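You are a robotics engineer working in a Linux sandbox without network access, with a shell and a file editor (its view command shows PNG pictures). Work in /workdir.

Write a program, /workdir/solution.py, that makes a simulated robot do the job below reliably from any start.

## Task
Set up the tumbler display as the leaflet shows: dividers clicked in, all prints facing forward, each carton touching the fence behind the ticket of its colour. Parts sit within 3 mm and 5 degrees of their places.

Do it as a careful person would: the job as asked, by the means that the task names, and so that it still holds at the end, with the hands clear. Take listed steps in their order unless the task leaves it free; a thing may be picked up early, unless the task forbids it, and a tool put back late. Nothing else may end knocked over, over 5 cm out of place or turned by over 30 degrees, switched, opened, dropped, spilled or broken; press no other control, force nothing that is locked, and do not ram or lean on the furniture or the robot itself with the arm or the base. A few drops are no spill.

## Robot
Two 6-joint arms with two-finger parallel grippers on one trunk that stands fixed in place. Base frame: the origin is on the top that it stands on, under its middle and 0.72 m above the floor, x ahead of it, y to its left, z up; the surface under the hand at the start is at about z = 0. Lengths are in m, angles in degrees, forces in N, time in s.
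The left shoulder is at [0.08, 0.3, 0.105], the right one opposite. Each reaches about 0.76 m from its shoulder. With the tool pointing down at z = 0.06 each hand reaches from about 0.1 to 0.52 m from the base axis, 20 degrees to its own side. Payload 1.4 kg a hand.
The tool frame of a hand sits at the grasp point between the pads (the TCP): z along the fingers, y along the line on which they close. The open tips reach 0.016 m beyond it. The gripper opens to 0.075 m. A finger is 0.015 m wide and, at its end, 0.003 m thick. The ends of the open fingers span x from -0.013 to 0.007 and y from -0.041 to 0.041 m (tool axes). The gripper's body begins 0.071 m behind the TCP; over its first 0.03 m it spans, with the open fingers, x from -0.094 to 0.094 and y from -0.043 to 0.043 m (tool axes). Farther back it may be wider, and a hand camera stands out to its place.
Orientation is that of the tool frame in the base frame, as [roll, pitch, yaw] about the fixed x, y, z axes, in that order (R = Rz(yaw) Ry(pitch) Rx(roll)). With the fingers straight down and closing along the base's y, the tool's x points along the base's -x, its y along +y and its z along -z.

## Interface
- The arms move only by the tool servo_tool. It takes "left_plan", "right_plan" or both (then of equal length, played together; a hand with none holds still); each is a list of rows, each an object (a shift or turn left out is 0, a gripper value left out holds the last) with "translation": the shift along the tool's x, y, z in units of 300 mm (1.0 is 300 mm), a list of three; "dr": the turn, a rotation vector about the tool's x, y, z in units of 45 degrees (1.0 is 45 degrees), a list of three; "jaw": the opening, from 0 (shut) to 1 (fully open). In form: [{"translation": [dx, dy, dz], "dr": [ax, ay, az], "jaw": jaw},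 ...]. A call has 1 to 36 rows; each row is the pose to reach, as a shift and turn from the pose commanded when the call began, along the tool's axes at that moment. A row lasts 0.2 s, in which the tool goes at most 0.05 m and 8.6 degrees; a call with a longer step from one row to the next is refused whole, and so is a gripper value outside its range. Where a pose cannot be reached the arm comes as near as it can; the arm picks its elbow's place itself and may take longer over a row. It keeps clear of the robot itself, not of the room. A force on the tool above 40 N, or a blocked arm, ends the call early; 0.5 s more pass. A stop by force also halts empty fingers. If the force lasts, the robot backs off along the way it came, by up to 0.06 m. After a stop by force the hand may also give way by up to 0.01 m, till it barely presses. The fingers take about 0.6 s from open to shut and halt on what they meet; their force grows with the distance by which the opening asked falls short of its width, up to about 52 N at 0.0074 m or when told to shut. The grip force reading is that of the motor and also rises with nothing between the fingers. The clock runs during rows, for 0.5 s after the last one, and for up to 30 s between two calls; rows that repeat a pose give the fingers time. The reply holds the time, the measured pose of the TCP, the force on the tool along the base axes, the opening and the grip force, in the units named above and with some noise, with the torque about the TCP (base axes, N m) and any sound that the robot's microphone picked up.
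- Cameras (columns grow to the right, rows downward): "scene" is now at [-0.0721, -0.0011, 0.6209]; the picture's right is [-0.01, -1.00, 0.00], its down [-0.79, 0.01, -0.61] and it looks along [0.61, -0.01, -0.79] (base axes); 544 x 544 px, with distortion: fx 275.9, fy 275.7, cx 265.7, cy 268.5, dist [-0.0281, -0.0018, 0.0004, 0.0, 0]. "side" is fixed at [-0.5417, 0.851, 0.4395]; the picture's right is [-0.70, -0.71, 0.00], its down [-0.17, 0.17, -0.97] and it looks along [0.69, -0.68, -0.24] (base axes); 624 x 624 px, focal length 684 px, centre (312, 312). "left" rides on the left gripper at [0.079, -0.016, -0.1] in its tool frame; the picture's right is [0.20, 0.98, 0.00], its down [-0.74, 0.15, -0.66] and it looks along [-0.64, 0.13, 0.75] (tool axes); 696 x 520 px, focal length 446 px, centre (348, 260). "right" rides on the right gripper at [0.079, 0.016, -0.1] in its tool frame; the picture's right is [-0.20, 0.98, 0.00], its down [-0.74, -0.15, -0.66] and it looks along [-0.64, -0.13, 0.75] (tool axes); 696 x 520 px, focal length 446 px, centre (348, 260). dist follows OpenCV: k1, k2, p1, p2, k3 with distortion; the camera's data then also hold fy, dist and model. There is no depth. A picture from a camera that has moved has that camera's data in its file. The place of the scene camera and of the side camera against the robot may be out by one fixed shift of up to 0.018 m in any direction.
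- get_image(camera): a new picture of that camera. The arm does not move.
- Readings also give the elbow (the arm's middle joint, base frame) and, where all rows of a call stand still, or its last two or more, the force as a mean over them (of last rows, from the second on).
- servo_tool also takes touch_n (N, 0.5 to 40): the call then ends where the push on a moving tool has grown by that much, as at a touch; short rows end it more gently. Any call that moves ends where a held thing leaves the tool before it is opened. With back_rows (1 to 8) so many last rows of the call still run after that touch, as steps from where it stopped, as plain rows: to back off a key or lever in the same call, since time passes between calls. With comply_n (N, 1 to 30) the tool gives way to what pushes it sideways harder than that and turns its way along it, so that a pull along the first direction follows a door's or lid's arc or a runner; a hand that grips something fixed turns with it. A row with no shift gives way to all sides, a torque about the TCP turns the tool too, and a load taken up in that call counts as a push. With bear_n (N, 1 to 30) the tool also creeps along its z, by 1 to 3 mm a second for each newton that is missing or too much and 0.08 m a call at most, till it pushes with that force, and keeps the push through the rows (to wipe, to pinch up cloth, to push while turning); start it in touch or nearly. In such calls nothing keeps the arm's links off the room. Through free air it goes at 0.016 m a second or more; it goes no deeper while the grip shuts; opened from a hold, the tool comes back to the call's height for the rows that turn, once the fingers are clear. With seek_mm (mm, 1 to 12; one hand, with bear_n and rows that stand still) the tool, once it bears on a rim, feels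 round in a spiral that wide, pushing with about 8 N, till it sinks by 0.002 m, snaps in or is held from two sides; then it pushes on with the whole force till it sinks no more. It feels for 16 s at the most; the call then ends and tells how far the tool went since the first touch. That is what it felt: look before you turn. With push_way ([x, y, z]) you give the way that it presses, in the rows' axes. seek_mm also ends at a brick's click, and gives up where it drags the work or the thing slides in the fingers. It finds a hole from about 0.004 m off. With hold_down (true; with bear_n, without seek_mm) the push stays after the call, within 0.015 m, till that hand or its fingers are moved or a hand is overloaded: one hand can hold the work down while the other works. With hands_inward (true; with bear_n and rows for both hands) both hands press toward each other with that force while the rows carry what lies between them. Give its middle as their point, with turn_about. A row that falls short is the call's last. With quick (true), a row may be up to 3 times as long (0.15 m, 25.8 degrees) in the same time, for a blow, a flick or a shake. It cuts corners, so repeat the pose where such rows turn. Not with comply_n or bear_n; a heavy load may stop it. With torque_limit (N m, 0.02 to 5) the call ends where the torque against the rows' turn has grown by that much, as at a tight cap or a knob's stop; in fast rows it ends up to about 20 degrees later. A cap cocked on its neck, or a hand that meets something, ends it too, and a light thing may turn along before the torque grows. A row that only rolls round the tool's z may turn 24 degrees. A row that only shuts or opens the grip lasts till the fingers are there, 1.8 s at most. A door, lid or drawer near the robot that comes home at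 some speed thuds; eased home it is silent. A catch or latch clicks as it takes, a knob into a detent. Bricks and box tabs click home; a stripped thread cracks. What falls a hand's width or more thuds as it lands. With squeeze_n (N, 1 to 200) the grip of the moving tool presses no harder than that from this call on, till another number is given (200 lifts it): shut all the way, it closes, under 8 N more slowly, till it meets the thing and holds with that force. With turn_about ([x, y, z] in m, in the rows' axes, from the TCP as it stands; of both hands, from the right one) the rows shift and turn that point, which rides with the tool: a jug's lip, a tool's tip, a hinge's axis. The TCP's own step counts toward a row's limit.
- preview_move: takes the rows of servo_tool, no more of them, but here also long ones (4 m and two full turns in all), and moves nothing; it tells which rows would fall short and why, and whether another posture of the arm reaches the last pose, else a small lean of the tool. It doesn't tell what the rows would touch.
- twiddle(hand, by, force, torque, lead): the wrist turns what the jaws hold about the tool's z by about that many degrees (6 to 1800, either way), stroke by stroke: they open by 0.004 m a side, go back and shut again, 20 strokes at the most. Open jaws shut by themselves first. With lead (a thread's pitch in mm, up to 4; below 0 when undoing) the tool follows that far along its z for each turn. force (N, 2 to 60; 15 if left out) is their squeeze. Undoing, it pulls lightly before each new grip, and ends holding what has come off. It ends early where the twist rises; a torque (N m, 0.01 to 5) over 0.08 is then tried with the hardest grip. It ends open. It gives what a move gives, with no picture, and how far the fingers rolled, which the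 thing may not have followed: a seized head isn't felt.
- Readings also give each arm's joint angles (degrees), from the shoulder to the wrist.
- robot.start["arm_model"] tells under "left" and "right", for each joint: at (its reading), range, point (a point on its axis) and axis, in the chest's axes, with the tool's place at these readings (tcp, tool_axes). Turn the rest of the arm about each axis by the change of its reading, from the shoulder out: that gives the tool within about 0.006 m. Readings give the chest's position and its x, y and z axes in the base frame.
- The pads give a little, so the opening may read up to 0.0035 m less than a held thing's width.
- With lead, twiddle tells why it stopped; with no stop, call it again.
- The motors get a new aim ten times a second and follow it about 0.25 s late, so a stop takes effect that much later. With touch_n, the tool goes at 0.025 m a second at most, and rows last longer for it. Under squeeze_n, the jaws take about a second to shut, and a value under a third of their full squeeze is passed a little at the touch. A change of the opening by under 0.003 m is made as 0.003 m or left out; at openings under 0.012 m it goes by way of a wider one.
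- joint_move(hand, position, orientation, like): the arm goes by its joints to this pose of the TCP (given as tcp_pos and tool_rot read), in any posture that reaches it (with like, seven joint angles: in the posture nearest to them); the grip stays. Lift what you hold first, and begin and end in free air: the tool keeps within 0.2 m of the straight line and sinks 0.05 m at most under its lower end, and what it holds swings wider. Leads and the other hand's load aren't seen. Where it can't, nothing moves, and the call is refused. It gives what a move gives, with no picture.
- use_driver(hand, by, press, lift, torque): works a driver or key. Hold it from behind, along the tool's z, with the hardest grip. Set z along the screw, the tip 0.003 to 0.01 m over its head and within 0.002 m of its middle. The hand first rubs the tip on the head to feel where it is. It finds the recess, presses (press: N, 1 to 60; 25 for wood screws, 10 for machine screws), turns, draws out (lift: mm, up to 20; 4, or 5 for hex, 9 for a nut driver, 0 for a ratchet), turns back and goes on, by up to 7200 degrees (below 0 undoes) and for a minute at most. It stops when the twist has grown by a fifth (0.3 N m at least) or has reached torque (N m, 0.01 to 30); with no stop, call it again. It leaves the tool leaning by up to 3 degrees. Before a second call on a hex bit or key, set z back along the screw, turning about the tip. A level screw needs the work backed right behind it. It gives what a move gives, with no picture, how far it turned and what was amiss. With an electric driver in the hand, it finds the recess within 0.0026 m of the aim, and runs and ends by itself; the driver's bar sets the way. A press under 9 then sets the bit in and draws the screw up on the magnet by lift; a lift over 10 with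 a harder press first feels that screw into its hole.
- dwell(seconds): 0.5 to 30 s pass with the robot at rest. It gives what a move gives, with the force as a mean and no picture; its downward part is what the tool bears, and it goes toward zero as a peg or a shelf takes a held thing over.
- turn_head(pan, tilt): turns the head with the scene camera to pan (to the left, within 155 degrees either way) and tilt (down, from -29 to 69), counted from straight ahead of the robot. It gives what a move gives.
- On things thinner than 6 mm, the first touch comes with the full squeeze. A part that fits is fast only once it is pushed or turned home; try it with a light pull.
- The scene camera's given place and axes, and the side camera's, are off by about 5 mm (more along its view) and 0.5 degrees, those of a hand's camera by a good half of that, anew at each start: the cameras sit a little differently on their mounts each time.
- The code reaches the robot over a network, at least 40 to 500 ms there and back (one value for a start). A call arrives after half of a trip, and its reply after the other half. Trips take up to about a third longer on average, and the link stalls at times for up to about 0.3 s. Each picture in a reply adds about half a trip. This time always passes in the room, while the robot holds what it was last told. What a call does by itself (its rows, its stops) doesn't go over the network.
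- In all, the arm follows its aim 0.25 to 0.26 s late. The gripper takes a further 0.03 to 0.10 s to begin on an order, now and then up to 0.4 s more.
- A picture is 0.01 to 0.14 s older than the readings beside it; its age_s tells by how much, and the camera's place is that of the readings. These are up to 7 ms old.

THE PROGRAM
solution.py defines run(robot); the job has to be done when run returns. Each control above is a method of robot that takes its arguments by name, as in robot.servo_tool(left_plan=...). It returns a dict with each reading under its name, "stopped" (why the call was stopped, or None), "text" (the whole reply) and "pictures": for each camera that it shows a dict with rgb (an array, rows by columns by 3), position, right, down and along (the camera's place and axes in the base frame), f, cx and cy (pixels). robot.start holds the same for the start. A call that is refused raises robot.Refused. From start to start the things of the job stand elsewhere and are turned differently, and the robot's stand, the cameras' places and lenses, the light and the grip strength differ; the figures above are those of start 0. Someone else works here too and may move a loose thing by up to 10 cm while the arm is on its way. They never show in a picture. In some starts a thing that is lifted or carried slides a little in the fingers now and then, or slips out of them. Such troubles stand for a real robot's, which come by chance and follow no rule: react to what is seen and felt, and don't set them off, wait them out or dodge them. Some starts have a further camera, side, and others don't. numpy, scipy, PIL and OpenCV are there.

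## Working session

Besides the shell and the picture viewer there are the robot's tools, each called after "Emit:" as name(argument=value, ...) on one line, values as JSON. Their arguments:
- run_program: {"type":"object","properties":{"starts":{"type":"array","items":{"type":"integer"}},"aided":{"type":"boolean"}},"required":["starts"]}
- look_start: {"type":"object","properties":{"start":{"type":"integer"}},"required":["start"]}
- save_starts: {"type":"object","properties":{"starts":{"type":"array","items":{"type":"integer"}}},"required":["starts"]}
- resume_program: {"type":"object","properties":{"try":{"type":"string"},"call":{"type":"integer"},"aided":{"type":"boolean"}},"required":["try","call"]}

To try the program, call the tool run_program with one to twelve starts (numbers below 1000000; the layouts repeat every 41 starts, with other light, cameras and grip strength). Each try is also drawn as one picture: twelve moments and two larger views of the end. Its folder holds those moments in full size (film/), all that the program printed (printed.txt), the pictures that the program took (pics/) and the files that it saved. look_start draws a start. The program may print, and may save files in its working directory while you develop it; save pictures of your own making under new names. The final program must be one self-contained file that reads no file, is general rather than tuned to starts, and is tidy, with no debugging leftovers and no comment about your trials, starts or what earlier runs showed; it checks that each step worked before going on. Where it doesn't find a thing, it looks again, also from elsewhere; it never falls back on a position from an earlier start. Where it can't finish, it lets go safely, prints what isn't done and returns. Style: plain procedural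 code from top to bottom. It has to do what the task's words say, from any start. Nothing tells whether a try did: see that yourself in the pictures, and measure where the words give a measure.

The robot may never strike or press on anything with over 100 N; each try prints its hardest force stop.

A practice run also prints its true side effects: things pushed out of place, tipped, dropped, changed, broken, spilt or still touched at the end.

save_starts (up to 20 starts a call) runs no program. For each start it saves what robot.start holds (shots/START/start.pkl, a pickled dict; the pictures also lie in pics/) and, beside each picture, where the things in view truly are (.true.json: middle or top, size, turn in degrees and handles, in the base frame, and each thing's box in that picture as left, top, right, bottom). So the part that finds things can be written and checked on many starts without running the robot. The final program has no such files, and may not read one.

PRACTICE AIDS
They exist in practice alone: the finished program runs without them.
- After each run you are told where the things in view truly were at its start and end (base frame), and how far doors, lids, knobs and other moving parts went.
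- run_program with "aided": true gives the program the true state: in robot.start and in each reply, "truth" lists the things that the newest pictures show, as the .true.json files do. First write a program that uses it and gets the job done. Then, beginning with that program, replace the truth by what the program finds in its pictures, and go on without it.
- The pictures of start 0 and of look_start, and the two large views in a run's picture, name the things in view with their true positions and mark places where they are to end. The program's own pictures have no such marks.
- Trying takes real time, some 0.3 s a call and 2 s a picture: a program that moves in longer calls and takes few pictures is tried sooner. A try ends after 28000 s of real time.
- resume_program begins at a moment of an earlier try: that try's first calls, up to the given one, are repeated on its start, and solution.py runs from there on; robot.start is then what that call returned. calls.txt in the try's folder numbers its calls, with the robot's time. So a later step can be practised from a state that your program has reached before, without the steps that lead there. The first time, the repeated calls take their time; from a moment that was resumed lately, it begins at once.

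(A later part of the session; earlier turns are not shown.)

View /workdir/pics/m0.png

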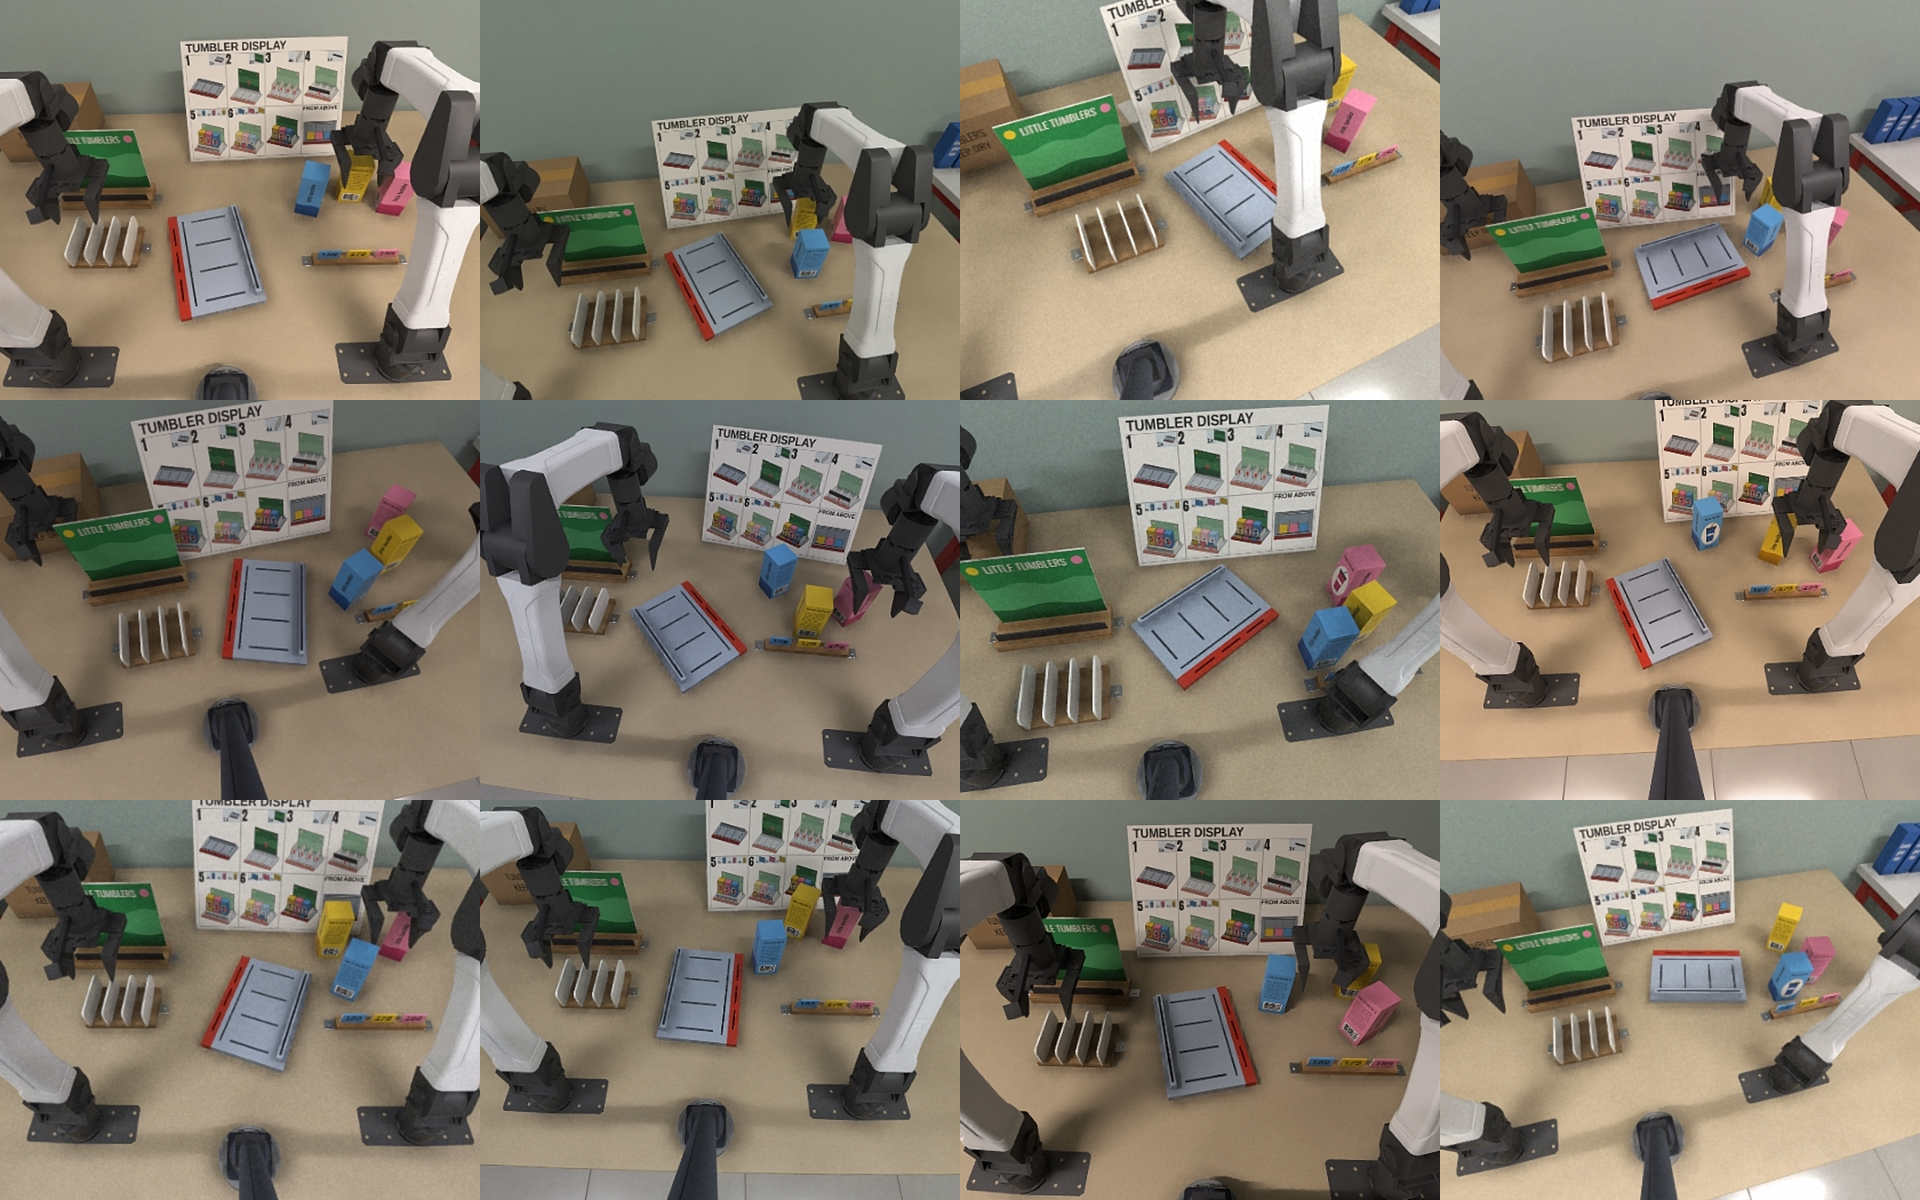

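View /workdir/pics/leaf0.png

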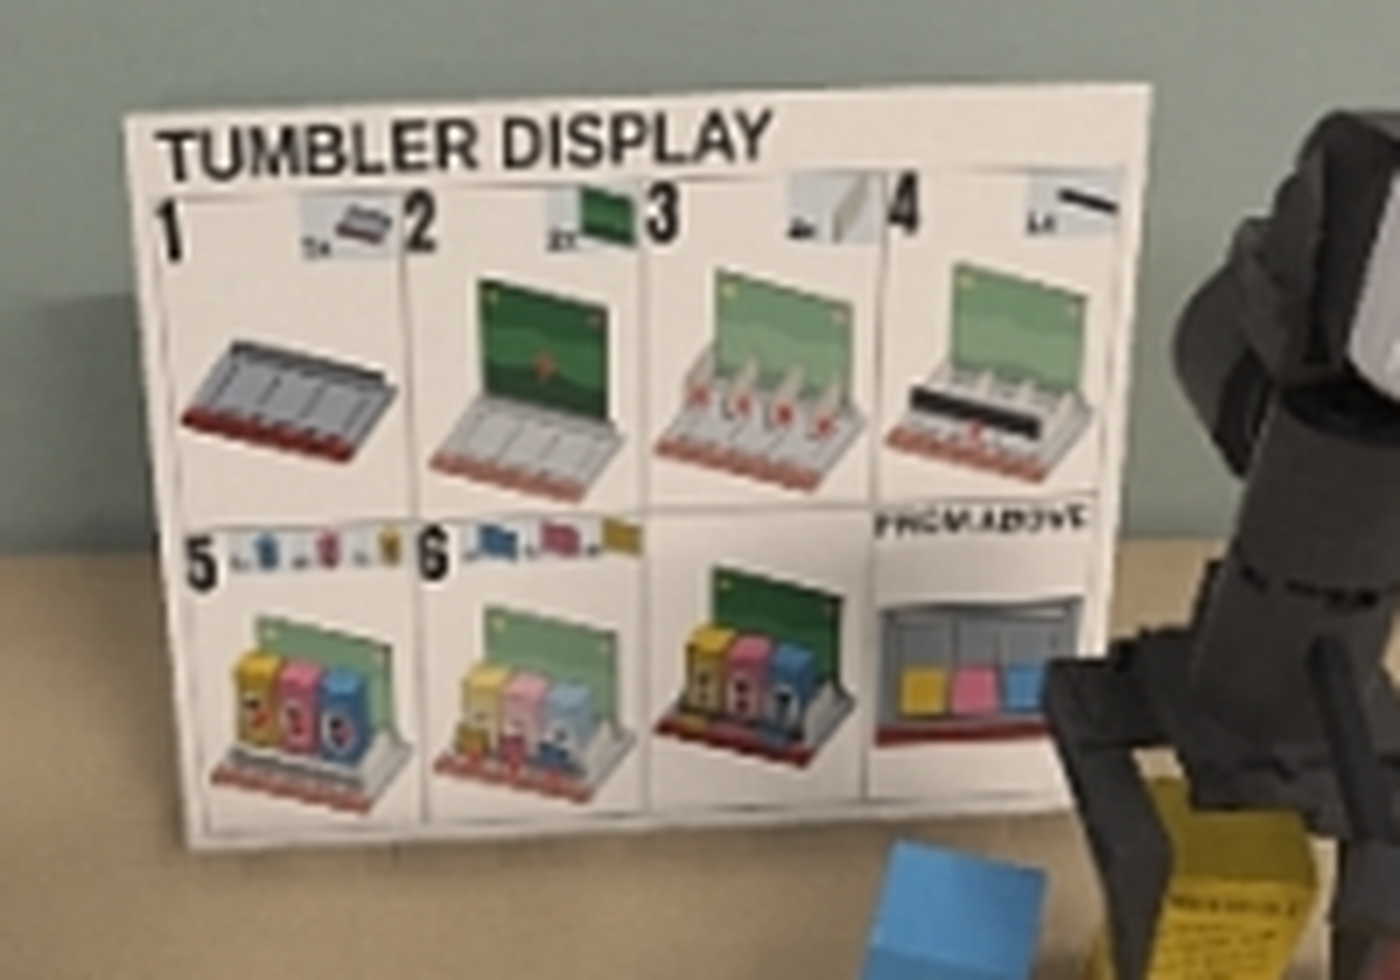

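```bash
cd /workdir; ls; ls pics
```

```text
pics
shots
start0
tab.py
leaf0.png
m0.png
m1.png
```

```bash
cd /workdir; cat > tab.py <<'E'
import json,pickle
import numpy as np
from PIL import Image
W=Image.new('RGB',(6*320,4*250))
n=0
for s in range(40):
    T={}
    for c in ['scene','side','left','right']:
        for x in json.load(open(f'shots/{s}/pics/000_{c}.true.json'))['things']:
            T.setdefault((x['name'],tuple(x['centre'])),x)
    g=lambda nm:[(x['centre'][:2],x['yaw']) for k,x in T.items() if k[0]==nm]
    print(s,'deck',g('display deck'),'hdr',g('header board')[0][0],'leaf',g('leaflet'),'cart',g('little tumbler carton'),'tk',[g(c+' price ticket')[0][0][1] if g(c+' price ticket') else None for c in ('blue','yellow','pink')], set(k[0] for k in T)-{'display deck','header board','leaflet','little tumbler carton','blue price ticket','pink price ticket','yellow price ticket','lane divider','front fence'})
    t=[x for x in json.load(open(f'shots/{s}/pics/000_scene.true.json'))['things'] if x['name']=='leaflet']
    if t and n<24:
        b=t[0]['box']
        W.paste(Image.open(f'shots/{s}/pics/000_scene.png').crop(b).resize((320,250),Image.LANCZOS),((n%6)*320,(n//6)*250)); n+=1
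W.save('pics/leaves.png')
E
python3 tab.py
```

```text
0 deck [([0.279, 0.031], -168.0)] hdr [0.484, 0.3] leaf [([0.696, -0.102], -87.0)] cart [([0.463, -0.308], 82.0), ([0.423, -0.399], -14.0), ([0.424, -0.199], -18.0)] tk [-0.218, -0.28, -0.342] set()
1 deck [([0.335, -0.071], -161.0)] hdr [0.434, 0.2] leaf [([0.634, -0.163], -87.0)] cart [([0.461, -0.337], 72.0), ([0.437, -0.45], -19.0), ([0.34, -0.303], 85.0)] tk [-0.318, -0.38, -0.442] {'tumbler shipping case'}
2 deck [([0.265, -0.278], 15.0)] hdr [0.434, 0.0] leaf [([0.573, -0.355], -82.0)] cart [([0.432, -0.626], 94.0), ([0.308, -0.586], 119.0), ([0.301, -0.452], 121.0)] tk [-0.518, -0.58, -0.642] {'tumbler shipping case'}
3 deck [([0.311, -0.156], -84.0)] hdr [0.384, 0.15] leaf [([0.558, -0.138], -98.0)] cart [([0.415, -0.436], 83.0), ([0.282, -0.507], 37.0), ([0.321, -0.35], 23.0)] tk [-0.368, -0.43, -0.492] {'tumbler shipping case'}
4 deck [([0.234, -0.127], 163.0)] hdr [0.384, 0.15] leaf [([0.512, -0.128], -88.0)] cart [([0.305, -0.434], 102.0), ([0.394, -0.466], 38.0), ([0.232, -0.312], 113.0)] tk [-0.368, -0.43, -0.492] {'tumbler shipping case'}
5 deck [([0.287, 0.101], 41.0)] hdr [0.484, 0.4] leaf [([0.675, -0.118], -98.0)] cart [([0.329, -0.183], 85.0), ([0.377, -0.285], 32.0), ([0.447, -0.108], 124.0)] tk [-0.118, -0.18, -0.242] set()
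6 deck [([0.28, -0.102], -59.0)] hdr [0.334, 0.2] leaf [] cart [([0.219, -0.387], 109.0), ([0.31, -0.411], -177.0), ([0.178, -0.304], 94.0)] tk [-0.318, -0.38, -0.442] {'tumbler shipping case'}
7 deck [([0.242, 0.031], -158.0)] hdr [0.484, 0.3] leaf [([0.638, -0.2], -86.0)] cart [([0.397, -0.28], 149.0), ([0.362, -0.413], 14.0), ([0.453, -0.105], -73.0)] tk [-0.218, -0.28, -0.342] set()
8 deck [([0.305, -0.028], 160.0)] hdr [0.484, 0.3] leaf [([0.643, -0.085], -93.0)] cart [([0.488, -0.201], 90.0), ([0.484, -0.361], -28.0), ([0.366, -0.226], 62.0)] tk [-0.218, -0.28, -0.342] set()
9 deck [([0.303, 0.016], -5.0)] hdr [0.484, 0.3] leaf [([0.698, -0.189], -86.0)] cart [([0.522, -0.225], 61.0), ([0.495, -0.328], 158.0), ([0.399, -0.132], 96.0)] tk [-0.218, -0.28, -0.342] {'tumbler shipping case'}
10 deck [([0.333, 0.018], 13.0)] hdr [0.484, 0.3] leaf [([0.687, -0.019], -87.0)] cart [([0.483, -0.327], 82.0), ([0.362, -0.322], 30.0), ([0.438, -0.145], 80.0)] tk [-0.218, -0.28, -0.342] set()
11 deck [([0.384, -0.189], 76.0)] hdr [0.434, 0.15] leaf [] cart [([0.447, -0.457], 52.0), ([0.317, -0.475], 80.0), ([0.281, -0.394], -97.0)] tk [-0.368, -0.43, -0.492] {'tumbler shipping case'}
12 deck [([0.361, 0.043], 140.0)] hdr [0.625, 0.153] leaf [([0.461, -0.291], -128.0)] cart [([0.101, -0.142], 40.0), ([0.223, -0.243], 79.0), ([0.247, -0.062], 79.0)] tk [-0.062, -0.106, -0.15] set()
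13 deck [([0.366, 0.006], -171.0)] hdr [0.484, 0.3] leaf [([0.666, -0.053], -102.0)] cart [([0.472, -0.275], 95.0), ([0.489, -0.378], -1.0), ([0.379, -0.227], 121.0)] tk [-0.218, -0.28, -0.342] set()
14 deck [([0.337, -0.209], 73.0)] hdr [0.384, 0.1] leaf [([0.589, -0.376], -91.0)] cart [([0.372, -0.465], 72.0), ([0.257, -0.563], 76.0), ([0.232, -0.41], 76.0)] tk [-0.418, -0.48, -0.542] {'tumbler shipping case'}
15 deck [([0.302, -0.273], -21.0)] hdr [0.434, 0.05] leaf [([0.6, -0.411], -90.0)] cart [([0.402, -0.576], 49.0), ([0.297, -0.543], 66.0), ([0.374, -0.448], 92.0)] tk [-0.468, -0.53, -0.592] {'tumbler shipping case'}
16 deck [([0.244, -0.114], -22.0)] hdr [0.334, 0.2] leaf [([0.538, -0.091], -97.0)] cart [([0.357, -0.396], 70.0), ([0.215, -0.503], -14.0), ([0.248, -0.336], 69.0)] tk [-0.318, -0.38, -0.442] {'tumbler shipping case'}
17 deck [([0.265, -0.25], -91.0)] hdr [0.434, 0.05] leaf [([0.581, -0.475], -80.0)] cart [([0.401, -0.547], 93.0), ([0.36, -0.654], 34.0), ([0.381, -0.432], 122.0)] tk [-0.468, -0.53, -0.592] {'tumbler shipping case'}
18 deck [([0.234, -0.198], -79.0)] hdr [0.334, 0.1] leaf [([0.529, -0.226], -90.0)] cart [([0.372, -0.471], 101.0), ([0.216, -0.61], 25.0), ([0.202, -0.415], 123.0)] tk [-0.418, -0.48, -0.542] {'tumbler shipping case'}
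19 deck [([0.31, -0.246], 84.0)] hdr [0.384, 0.05] leaf [([0.55, -0.321], -98.0)] cart [([0.346, -0.54], 132.0), ([0.231, -0.536], -23.0), ([0.367, -0.436], 88.0)] tk [-0.468, -0.53, -0.592] {'tumbler shipping case'}
20 deck [([0.296, -0.067], -9.0)] hdr [0.484, 0.2] leaf [([0.647, -0.218], -85.0)] cart [([0.475, -0.428], 87.0), ([0.323, -0.404], 21.0), ([0.361, -0.267], 93.0)] tk [-0.318, -0.38, -0.442] {'tumbler shipping case'}
21 deck [([0.215, 0.01], -117.0)] hdr [0.484, 0.3] leaf [([0.684, -0.047], -82.0)] cart [([0.482, -0.273], -132.0), ([0.361, -0.402], -5.0), ([0.507, -0.075], 24.0)] tk [-0.218, -0.28, -0.342] {'tumbler shipping case'}
22 deck [([0.379, -0.225], 178.0)] hdr [0.434, 0.1] leaf [([0.65, -0.321], -87.0)] cart [([0.414, -0.52], 61.0), ([0.323, -0.614], 2.0), ([0.35, -0.423], -64.0)] tk [-0.418, -0.48, -0.542] {'tumbler shipping case'}
23 deck [([0.308, 0.003], -16.0)] hdr [0.484, 0.3] leaf [([0.627, -0.137], -84.0)] cart [([0.424, -0.295], 77.0), ([0.409, -0.384], 1.0), ([0.457, -0.211], 86.0)] tk [-0.218, -0.28, -0.342] set()
24 deck [([0.267, -0.133], -36.0)] hdr [0.384, 0.15] leaf [([0.551, -0.319], -86.0)] cart [([0.388, -0.38], -99.0), ([0.256, -0.558], 42.0), ([0.266, -0.404], 84.0)] tk [-0.368, -0.43, -0.492] {'tumbler shipping case'}
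25 deck [([0.243, -0.137], 96.0)] hdr [0.434, 0.15] leaf [] cart [([0.355, -0.436], 69.0), ([0.447, -0.487], 17.0), ([0.311, -0.343], 109.0)] tk [-0.368, -0.43, -0.492] {'tumbler shipping case'}
26 deck [([0.329, 0.025], 76.0)] hdr [0.484, 0.3] leaf [([0.649, -0.033], -92.0)] cart [([0.457, -0.288], 84.0), ([0.401, -0.372], -178.0), ([0.442, -0.168], -102.0)] tk [-0.218, -0.28, -0.342] set()
27 deck [([0.331, 0.001], 97.0)] hdr [0.484, 0.3] leaf [([0.622, -0.066], -95.0)] cart [([0.381, -0.279], 78.0), ([0.36, -0.407], -52.0), ([0.375, -0.202], 89.0)] tk [-0.218, -0.28, -0.342] {'tumbler shipping case'}
28 deck [([0.327, 0.016], -160.0)] hdr [0.484, 0.3] leaf [([0.668, -0.014], -77.0)] cart [([0.477, -0.213], 94.0), ([0.479, -0.344], -28.0), ([0.389, -0.195], 92.0)] tk [-0.218, -0.28, -0.342] set()
29 deck [([0.323, -0.032], -3.0)] hdr [0.484, 0.3] leaf [([0.666, -0.153], -93.0)] cart [([0.489, -0.298], 109.0), ([0.34, -0.402], 64.0), ([0.413, -0.211], 88.0)] tk [-0.218, -0.28, -0.342] set()
30 deck [([0.289, -0.101], 145.0)] hdr [0.484, 0.2] leaf [([0.674, -0.303], -93.0)] cart [([0.488, -0.3], -94.0), ([0.346, -0.494], -24.0), ([0.342, -0.342], 62.0)] tk [-0.318, -0.38, -0.442] {'tumbler shipping case'}
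31 deck [([0.298, 0.014], -10.0)] hdr [0.484, 0.3] leaf [([0.667, -0.202], -99.0)] cart [([0.47, -0.301], 107.0), ([0.343, -0.349], -50.0), ([0.45, -0.201], 44.0)] tk [-0.218, -0.28, -0.342] {'tumbler shipping case'}
32 deck [([0.337, -0.226], -163.0)] hdr [0.484, 0.05] leaf [] cart [([0.447, -0.535], 88.0), ([0.37, -0.554], 179.0), ([0.347, -0.408], 87.0)] tk [-0.468, -0.53, -0.592] {'tumbler shipping case'}
33 deck [([0.343, -0.003], -64.0)] hdr [0.484, 0.3] leaf [([0.66, -0.105], -78.0)] cart [([0.462, -0.318], 71.0), ([0.35, -0.429], -25.0), ([0.411, -0.202], 101.0)] tk [-0.218, -0.28, -0.342] {'tumbler shipping case'}
34 deck [([0.284, -0.245], 26.0)] hdr [0.384, 0.05] leaf [([0.584, -0.414], -95.0)] cart [([0.395, -0.479], 84.0), ([0.315, -0.547], -84.0), ([0.297, -0.449], -120.0)] tk [-0.468, -0.53, -0.592] {'tumbler shipping case'}
35 deck [([0.274, 0.004], -47.0)] hdr [0.484, 0.3] leaf [([0.693, -0.087], -87.0)] cart [([0.488, -0.163], -74.0), ([0.368, -0.403], 111.0), ([0.408, -0.246], 91.0)] tk [-0.218, -0.28, -0.342] set()
36 deck [([0.307, 0.02], -29.0)] hdr [0.484, 0.3] leaf [([0.649, -0.041], -102.0)] cart [([0.379, -0.29], 89.0), ([0.456, -0.308], -7.0), ([0.44, -0.174], 72.0)] tk [-0.218, -0.28, -0.342] set()
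37 deck [([0.323, -0.242], -25.0)] hdr [0.384, 0.05] leaf [([0.602, -0.349], -94.0)] cart [([0.391, -0.479], 114.0), ([0.317, -0.59], 107.0), ([0.269, -0.428], 116.0)] tk [-0.468, -0.53, -0.592] {'tumbler shipping case'}
38 deck [([0.317, 0.002], 20.0)] hdr [0.484, 0.3] leaf [([0.668, -0.007], -78.0)] cart [([0.524, -0.292], 88.0), ([0.382, -0.323], 50.0), ([0.474, -0.187], -6.0)] tk [-0.218, -0.28, -0.342] set()
39 deck [([0.392, -0.219], -73.0)] hdr [0.484, 0.1] leaf [] cart [([0.506, -0.483], 53.0), ([0.333, -0.626], -43.0), ([0.354, -0.483], -122.0)] tk [-0.418, -0.48, -0.542] {'tumbler shipping case'}
```

View /workdir/pics/leaves.png

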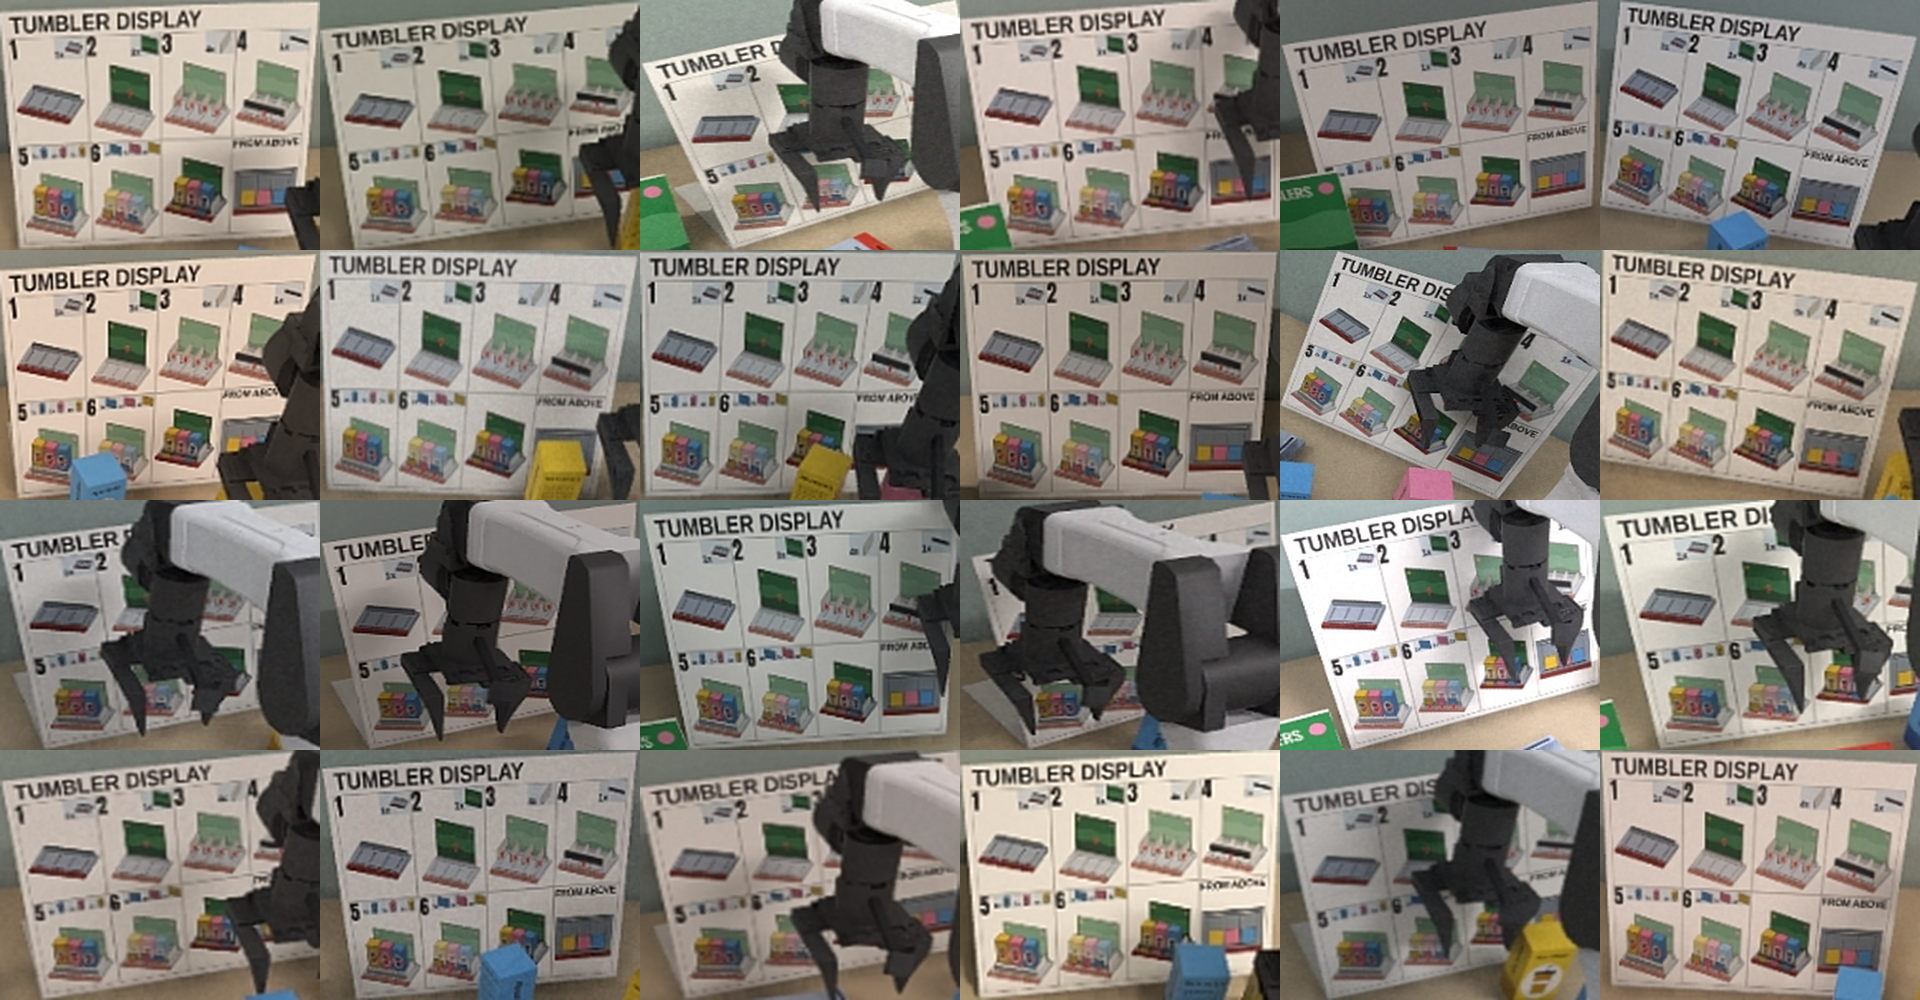

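Emit:
look_start(start=12)

```text
time: 0.0
left_tcp_pos: [0.3985, 0.2962, 0.1096]
left_tool_rot: [-179.7, -1.2, -180.0]
left_contact_force: [0.0, 0.5, 0.9]
left_moment: [0.01, 0.02, -0.01]
left_gripper_width: 0.0749
left_gripper_force: 0.1
left_joint angles: [0.4, 25.9, 0.0, 76.4, 78.9, 89.7, 0.4]
left_elbow: [0.1949, 0.299, 0.3429]
right_tcp_pos: [0.3048, -0.2973, 0.1241]
right_tool_rot: [179.7, -1.8, -180.0]
right_contact_force: [0.2, -1.0, -1.3]
right_moment: [0.02, 0.0, 0.03]
right_gripper_width: 0.0749
right_gripper_force: 0.1
right_joint angles: [0.4, 5.2, 0.0, 99.7, 76.9, 89.7, 0.5]
right_elbow: [0.104, -0.3, 0.3681]
chest position: [0.0, -0.0, 0.105]
chest axes: [[1.0, 0.0, 0.0], [0.0, 1.0, 0.0], [0.0, 0.0, 1.0]]
head pan, tilt: [-3.1, 58.5]
pictures: runs/003_start12/pics/000_scene.png, runs/003_start12/pics/000_right.png, runs/003_start12/pics/000_left.png, runs/003_start12/pics/000_side.png
```

Emit:
save_starts(starts=[40,41,53,82,94,135,1000,1001,1002,1003,20000,20001])

```text
shots/40: start.pkl, pics/000_scene.true.json, pics/000_right.true.json, pics/000_left.true.json, pics/000_side.true.json
shots/41: start.pkl, pics/000_scene.true.json, pics/000_right.true.json, pics/000_left.true.json, pics/000_side.true.json
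shots/53: start.pkl, pics/000_scene.true.json, pics/000_right.true.json, pics/000_left.true.json, pics/000_side.true.json
shots/82: start.pkl, pics/000_scene.true.json, pics/000_right.true.json, pics/000_left.true.json, pics/000_side.true.json
shots/94: start.pkl, pics/000_scene.true.json, pics/000_right.true.json, pics/000_left.true.json, pics/000_side.true.json
shots/135: start.pkl, pics/000_scene.true.json, pics/000_right.true.json, pics/000_left.true.json, pics/000_side.true.json
shots/1000: start.pkl, pics/000_scene.true.json, pics/000_right.true.json, pics/000_left.true.json, pics/000_side.true.json
shots/1001: start.pkl, pics/000_scene.true.json, pics/000_right.true.json, pics/000_left.true.json, pics/000_side.true.json
shots/1002: start.pkl, pics/000_scene.true.json, pics/000_right.true.json, pics/000_left.true.json, pics/000_side.true.json
shots/1003: start.pkl, pics/000_scene.true.json, pics/000_right.true.json, pics/000_left.true.json, pics/000_side.true.json
shots/20000: start.pkl, pics/000_scene.true.json, pics/000_right.true.json, pics/000_left.true.json, pics/000_side.true.json
shots/20001: start.pkl, pics/000_scene.true.json, pics/000_right.true.json, pics/000_left.true.json, pics/000_side.true.json
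```

View /workdir/runs/003_start12/pics/000_scene.png

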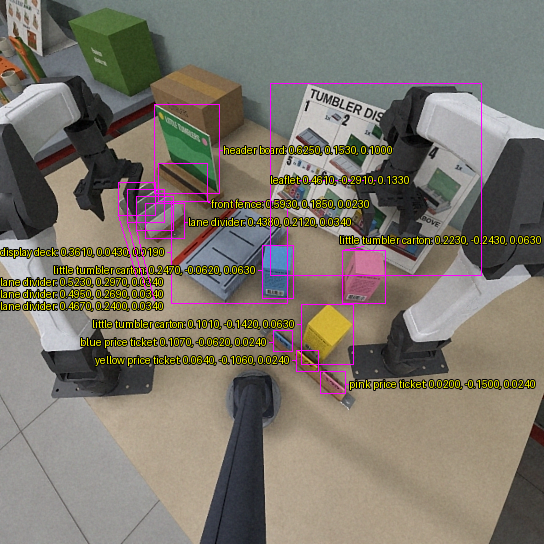

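```bash
cd /workdir; cat > tab.py <<'E'
import json,pickle,sys
import numpy as np
for s in map(int,sys.argv[1:]):
    T={}
    import glob
    for f in glob.glob(f'shots/{s}/pics/*.true.json'):
        for x in json.load(open(f))['things']:
            T.setdefault((x['name'],tuple(x['centre'])),x)
    d=pickle.load(open(f'shots/{s}/start.pkl','rb'))
    print('==',s,s%41,{c:(p['rgb'].shape,p['f']) for c,p in d['pictures'].items()},d['chest position'])
    print('  ',[(x['name'][:14],x['centre'],x['yaw']) for x in T.values()])
E
python3 tab.py 12 53 94 135 0 41 82 40 1000 1001 1002 1003 20000 20001
```

```text
== 12 12 {'scene': ((544, 544, 3), 287.7), 'right': ((520, 696, 3), 446.1), 'left': ((520, 696, 3), 446.1), 'side': ((624, 624, 3), 587.2)} [0.0, -0.0, 0.105]
   [('display deck', [0.361, 0.043, 0.019], 140.0), ('front fence', [0.593, 0.185, 0.023], -135.0), ('header board', [0.625, 0.153, 0.1], -135.0), ('little tumbler', [0.101, -0.142, 0.063], 40.0), ('yellow price t', [0.064, -0.106, 0.024], -135.0), ('little tumbler', [0.223, -0.243, 0.063], 79.0), ('pink price tic', [0.02, -0.15, 0.024], -135.0), ('little tumbler', [0.247, -0.062, 0.063], 79.0), ('blue price tic', [0.107, -0.062, 0.024], -135.0), ('lane divider', [0.523, 0.297, 0.034], -135.0), ('lane divider', [0.495, 0.269, 0.034], -135.0), ('lane divider', [0.467, 0.24, 0.034], -135.0), ('lane divider', [0.438, 0.212, 0.034], -135.0), ('leaflet', [0.461, -0.291, 0.133], -128.0)]
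== 53 12 {'scene': ((544, 544, 3), 267.5), 'right': ((520, 696, 3), 446.1), 'left': ((520, 696, 3), 446.1), 'side': ((624, 624, 3), 857.2)} [0.0001, 0.0, 0.105]
   [('display deck', [0.361, 0.043, 0.019], 140.0), ('front fence', [0.593, 0.185, 0.023], -135.0), ('header board', [0.625, 0.153, 0.1], -135.0), ('little tumbler', [0.101, -0.142, 0.063], 40.0), ('yellow price t', [0.064, -0.106, 0.024], -135.0), ('little tumbler', [0.223, -0.243, 0.063], 79.0), ('pink price tic', [0.02, -0.15, 0.024], -135.0), ('little tumbler', [0.247, -0.062, 0.063], 79.0), ('blue price tic', [0.107, -0.062, 0.024], -135.0), ('lane divider', [0.523, 0.297, 0.034], -135.0), ('lane divider', [0.495, 0.269, 0.034], -135.0), ('lane divider', [0.467, 0.24, 0.034], -135.0), ('lane divider', [0.438, 0.212, 0.034], -135.0), ('leaflet', [0.461, -0.291, 0.133], -128.0)]
== 94 12 {'scene': ((544, 544, 3), 274.3), 'right': ((520, 696, 3), 446.1), 'left': ((520, 696, 3), 446.1), 'side': ((624, 624, 3), 857.2)} [-0.0001, -0.0001, 0.105]
   [('display deck', [0.361, 0.043, 0.019], 140.0), ('front fence', [0.593, 0.185, 0.023], -135.0), ('header board', [0.625, 0.153, 0.1], -135.0), ('little tumbler', [0.101, -0.142, 0.063], 40.0), ('yellow price t', [0.064, -0.106, 0.024], -135.0), ('little tumbler', [0.223, -0.243, 0.063], 79.0), ('pink price tic', [0.02, -0.15, 0.024], -135.0), ('little tumbler', [0.247, -0.062, 0.063], 79.0), ('blue price tic', [0.107, -0.062, 0.024], -135.0), ('lane divider', [0.523, 0.297, 0.034], -135.0), ('lane divider', [0.495, 0.269, 0.034], -135.0), ('lane divider', [0.467, 0.24, 0.034], -135.0), ('lane divider', [0.438, 0.212, 0.034], -135.0), ('leaflet', [0.461, -0.291, 0.133], -128.0)]
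== 135 12 {'scene': ((544, 544, 3), 265.9), 'right': ((520, 696, 3), 446.1), 'left': ((520, 696, 3), 446.1), 'side': ((624, 624, 3), 614.9)} [0.0001, 0.0001, 0.1049]
   [('display deck', [0.361, 0.043, 0.019], 140.0), ('front fence', [0.593, 0.185, 0.023], -135.0), ('header board', [0.625, 0.153, 0.1], -135.0), ('little tumbler', [0.101, -0.142, 0.063], 40.0), ('yellow price t', [0.064, -0.106, 0.024], -135.0), ('little tumbler', [0.223, -0.243, 0.063], 79.0), ('pink price tic', [0.02, -0.15, 0.024], -135.0), ('little tumbler', [0.247, -0.062, 0.063], 79.0), ('blue price tic', [0.107, -0.062, 0.024], -135.0), ('lane divider', [0.523, 0.297, 0.034], -135.0), ('lane divider', [0.495, 0.269, 0.034], -135.0), ('lane divider', [0.467, 0.24, 0.034], -135.0), ('lane divider', [0.438, 0.212, 0.034], -135.0), ('leaflet', [0.461, -0.291, 0.133], -128.0)]
== 0 0 {'scene': ((544, 544, 3), 275.9), 'right': ((520, 696, 3), 446.1), 'left': ((520, 696, 3), 446.1), 'side': ((624, 624, 3), 683.8)} [0.0001, -0.0001, 0.1049]
   [('display deck', [0.279, 0.031, 0.019], -168.0), ('front fence', [0.438, 0.3, 0.023], -90.0), ('header board', [0.484, 0.3, 0.1], -90.0), ('little tumbler', [0.463, -0.308, 0.063], 82.0), ('yellow price t', [0.27, -0.28, 0.024], -90.0), ('little tumbler', [0.423, -0.399, 0.063], -14.0), ('pink price tic', [0.27, -0.342, 0.024], -90.0), ('little tumbler', [0.424, -0.199, 0.063], -18.0), ('blue price tic', [0.27, -0.218, 0.024], -90.0), ('lane divider', [0.31, 0.33, 0.034], -90.0), ('lane divider', [0.31, 0.29, 0.034], -90.0), ('lane divider', [0.31, 0.25, 0.034], -90.0), ('lane divider', [0.31, 0.21, 0.034], -90.0), ('leaflet', [0.696, -0.102, 0.133], -87.0)]
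== 41 0 {'scene': ((544, 544, 3), 283.6), 'right': ((520, 696, 3), 446.1), 'left': ((520, 696, 3), 446.1), 'side': ((624, 624, 3), 857.2)} [-0.0001, 0.0002, 0.105]
   [('display deck', [0.279, 0.031, 0.019], -168.0), ('front fence', [0.438, 0.3, 0.023], -90.0), ('header board', [0.484, 0.3, 0.1], -90.0), ('little tumbler', [0.463, -0.308, 0.063], 82.0), ('yellow price t', [0.27, -0.28, 0.024], -90.0), ('little tumbler', [0.423, -0.399, 0.063], -14.0), ('pink price tic', [0.27, -0.342, 0.024], -90.0), ('little tumbler', [0.424, -0.199, 0.063], -18.0), ('blue price tic', [0.27, -0.218, 0.024], -90.0), ('lane divider', [0.31, 0.33, 0.034], -90.0), ('lane divider', [0.31, 0.29, 0.034], -90.0), ('lane divider', [0.31, 0.25, 0.034], -90.0), ('lane divider', [0.31, 0.21, 0.034], -90.0), ('leaflet', [0.696, -0.102, 0.133], -87.0)]
== 82 0 {'scene': ((544, 544, 3), 262.7), 'right': ((520, 696, 3), 446.1), 'left': ((520, 696, 3), 446.1), 'side': ((624, 624, 3), 857.2)} [-0.0001, 0.0, 0.1049]
   [('display deck', [0.279, 0.031, 0.019], -168.0), ('front fence', [0.438, 0.3, 0.023], -90.0), ('header board', [0.484, 0.3, 0.1], -90.0), ('little tumbler', [0.463, -0.308, 0.063], 82.0), ('yellow price t', [0.27, -0.28, 0.024], -90.0), ('little tumbler', [0.423, -0.399, 0.063], -14.0), ('pink price tic', [0.27, -0.342, 0.024], -90.0), ('little tumbler', [0.424, -0.199, 0.063], -18.0), ('blue price tic', [0.27, -0.218, 0.024], -90.0), ('lane divider', [0.31, 0.33, 0.034], -90.0), ('lane divider', [0.31, 0.29, 0.034], -90.0), ('lane divider', [0.31, 0.25, 0.034], -90.0), ('lane divider', [0.31, 0.21, 0.034], -90.0), ('leaflet', [0.696, -0.102, 0.133], -87.0)]
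== 40 40 {'scene': ((544, 544, 3), 288.5), 'right': ((520, 696, 3), 446.1), 'left': ((520, 696, 3), 446.1), 'side': ((624, 624, 3), 525.3)} [-0.0001, 0.0002, 0.105]
   [('display deck', [0.262, -0.209, 0.019], 104.0), ('front fence', [0.388, 0.1, 0.023], -90.0), ('header board', [0.434, 0.1, 0.1], -90.0), ('little tumbler', [0.384, -0.489, 0.063], 55.0), ('yellow price t', [0.22, -0.48, 0.024], -90.0), ('little tumbler', [0.29, -0.504, 0.063], -1.0), ('pink price tic', [0.22, -0.542, 0.024], -90.0), ('little tumbler', [0.438, -0.357, 0.063], 89.0), ('blue price tic', [0.22, -0.418, 0.024], -90.0), ('lane divider', [0.26, 0.13, 0.034], -90.0), ('lane divider', [0.26, 0.09, 0.034], -90.0), ('lane divider', [0.26, 0.05, 0.034], -90.0), ('lane divider', [0.26, 0.01, 0.034], -90.0), ('leaflet', [0.638, -0.305, 0.133], -86.0), ('tumbler shippi', [0.65, 0.31, 0.068], -87.0)]
== 1000 16 {'scene': ((544, 544, 3), 266.6), 'right': ((520, 696, 3), 446.1), 'left': ((520, 696, 3), 446.1), 'side': ((624, 624, 3), 516.6)} [0.0, 0.0001, 0.1049]
   [('display deck', [0.244, -0.114, 0.019], -22.0), ('front fence', [0.288, 0.2, 0.023], -90.0), ('header board', [0.334, 0.2, 0.1], -90.0), ('little tumbler', [0.357, -0.396, 0.063], 70.0), ('yellow price t', [0.12, -0.38, 0.024], -90.0), ('little tumbler', [0.215, -0.503, 0.063], -14.0), ('pink price tic', [0.12, -0.442, 0.024], -90.0), ('little tumbler', [0.248, -0.336, 0.063], 69.0), ('blue price tic', [0.12, -0.318, 0.024], -90.0), ('lane divider', [0.16, 0.23, 0.034], -90.0), ('lane divider', [0.16, 0.19, 0.034], -90.0), ('lane divider', [0.16, 0.15, 0.034], -90.0), ('lane divider', [0.16, 0.11, 0.034], -90.0), ('tumbler shippi', [0.55, 0.41, 0.068], -87.0), ('leaflet', [0.538, -0.091, 0.133], -97.0)]
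== 1001 17 {'scene': ((544, 544, 3), 245.9), 'right': ((520, 696, 3), 446.1), 'left': ((520, 696, 3), 446.1), 'side': ((624, 624, 3), 533.2)} [0.0, -0.0001, 0.105]
   [('display deck', [0.265, -0.25, 0.019], -91.0), ('front fence', [0.388, 0.05, 0.023], -90.0), ('header board', [0.434, 0.05, 0.1], -90.0), ('little tumbler', [0.401, -0.547, 0.063], 93.0), ('yellow price t', [0.22, -0.53, 0.024], -90.0), ('little tumbler', [0.36, -0.654, 0.063], 34.0), ('pink price tic', [0.22, -0.592, 0.024], -90.0), ('little tumbler', [0.381, -0.432, 0.063], 122.0), ('blue price tic', [0.22, -0.468, 0.024], -90.0), ('lane divider', [0.26, 0.08, 0.034], -90.0), ('lane divider', [0.26, 0.04, 0.034], -90.0), ('lane divider', [0.26, 0.0, 0.034], -90.0), ('lane divider', [0.26, -0.04, 0.034], -90.0), ('leaflet', [0.581, -0.475, 0.133], -80.0), ('tumbler shippi', [0.65, 0.26, 0.068], -87.0)]
== 1002 18 {'scene': ((544, 544, 3), 247.8), 'right': ((520, 696, 3), 446.1), 'left': ((520, 696, 3), 446.1), 'side': ((624, 624, 3), 486.3)} [0.0001, 0.0, 0.105]
   [('display deck', [0.234, -0.198, 0.019], -79.0), ('front fence', [0.288, 0.1, 0.023], -90.0), ('header board', [0.334, 0.1, 0.1], -90.0), ('little tumbler', [0.372, -0.471, 0.063], 101.0), ('yellow price t', [0.12, -0.48, 0.024], -90.0), ('little tumbler', [0.216, -0.61, 0.063], 25.0), ('pink price tic', [0.12, -0.542, 0.024], -90.0), ('little tumbler', [0.202, -0.415, 0.063], 123.0), ('blue price tic', [0.12, -0.418, 0.024], -90.0), ('lane divider', [0.16, 0.13, 0.034], -90.0), ('lane divider', [0.16, 0.09, 0.034], -90.0), ('lane divider', [0.16, 0.05, 0.034], -90.0), ('lane divider', [0.16, 0.01, 0.034], -90.0), ('leaflet', [0.529, -0.226, 0.133], -90.0), ('tumbler shippi', [0.55, 0.31, 0.068], -87.0)]
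== 1003 19 {'scene': ((544, 544, 3), 285.2), 'right': ((520, 696, 3), 446.1), 'left': ((520, 696, 3), 446.1), 'side': ((624, 624, 3), 778.6)} [-0.0001, 0.0, 0.105]
   [('display deck', [0.31, -0.246, 0.019], 84.0), ('front fence', [0.338, 0.05, 0.023], -90.0), ('header board', [0.384, 0.05, 0.1], -90.0), ('little tumbler', [0.346, -0.54, 0.063], 132.0), ('yellow price t', [0.17, -0.53, 0.024], -90.0), ('little tumbler', [0.231, -0.536, 0.063], -23.0), ('pink price tic', [0.17, -0.592, 0.024], -90.0), ('little tumbler', [0.367, -0.436, 0.063], 88.0), ('blue price tic', [0.17, -0.468, 0.024], -90.0), ('lane divider', [0.21, 0.08, 0.034], -90.0), ('lane divider', [0.21, 0.04, 0.034], -90.0), ('lane divider', [0.21, 0.0, 0.034], -90.0), ('lane divider', [0.21, -0.04, 0.034], -90.0), ('leaflet', [0.55, -0.321, 0.133], -98.0), ('tumbler shippi', [0.6, 0.26, 0.068], -87.0)]
== 20000 33 {'scene': ((544, 544, 3), 261.0), 'right': ((520, 696, 3), 446.1), 'left': ((520, 696, 3), 446.1), 'side': ((624, 624, 3), 857.2)} [0.0, -0.0002, 0.1049]
   [('display deck', [0.343, -0.003, 0.019], -64.0), ('front fence', [0.438, 0.3, 0.023], -90.0), ('header board', [0.484, 0.3, 0.1], -90.0), ('little tumbler', [0.462, -0.318, 0.063], 71.0), ('yellow price t', [0.27, -0.28, 0.024], -90.0), ('little tumbler', [0.35, -0.429, 0.063], -25.0), ('pink price tic', [0.27, -0.342, 0.024], -90.0), ('little tumbler', [0.411, -0.202, 0.063], 101.0), ('blue price tic', [0.27, -0.218, 0.024], -90.0), ('lane divider', [0.31, 0.33, 0.034], -90.0), ('lane divider', [0.31, 0.29, 0.034], -90.0), ('lane divider', [0.31, 0.25, 0.034], -90.0), ('lane divider', [0.31, 0.21, 0.034], -90.0), ('leaflet', [0.66, -0.105, 0.133], -78.0), ('tumbler shippi', [0.7, 0.51, 0.068], -87.0)]
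== 20001 34 {'scene': ((544, 544, 3), 279.4), 'right': ((520, 696, 3), 446.1), 'left': ((520, 696, 3), 446.1), 'side': ((624, 624, 3), 857.2)} [0.0001, 0.0001, 0.1051]
   [('display deck', [0.284, -0.245, 0.019], 26.0), ('front fence', [0.338, 0.05, 0.023], -90.0), ('header board', [0.384, 0.05, 0.1], -90.0), ('little tumbler', [0.395, -0.479, 0.063], 84.0), ('yellow price t', [0.17, -0.53, 0.024], -90.0), ('little tumbler', [0.315, -0.547, 0.063], -84.0), ('pink price tic', [0.17, -0.592, 0.024], -90.0), ('little tumbler', [0.297, -0.449, 0.063], -120.0), ('blue price tic', [0.17, -0.468, 0.024], -90.0), ('lane divider', [0.21, 0.08, 0.034], -90.0), ('lane divider', [0.21, 0.04, 0.034], -90.0), ('lane divider', [0.21, 0.0, 0.034], -90.0), ('lane divider', [0.21, -0.04, 0.034], -90.0), ('tumbler shippi', [0.6, 0.26, 0.068], -87.0), ('leaflet', [0.584, -0.414, 0.133], -95.0)]
```

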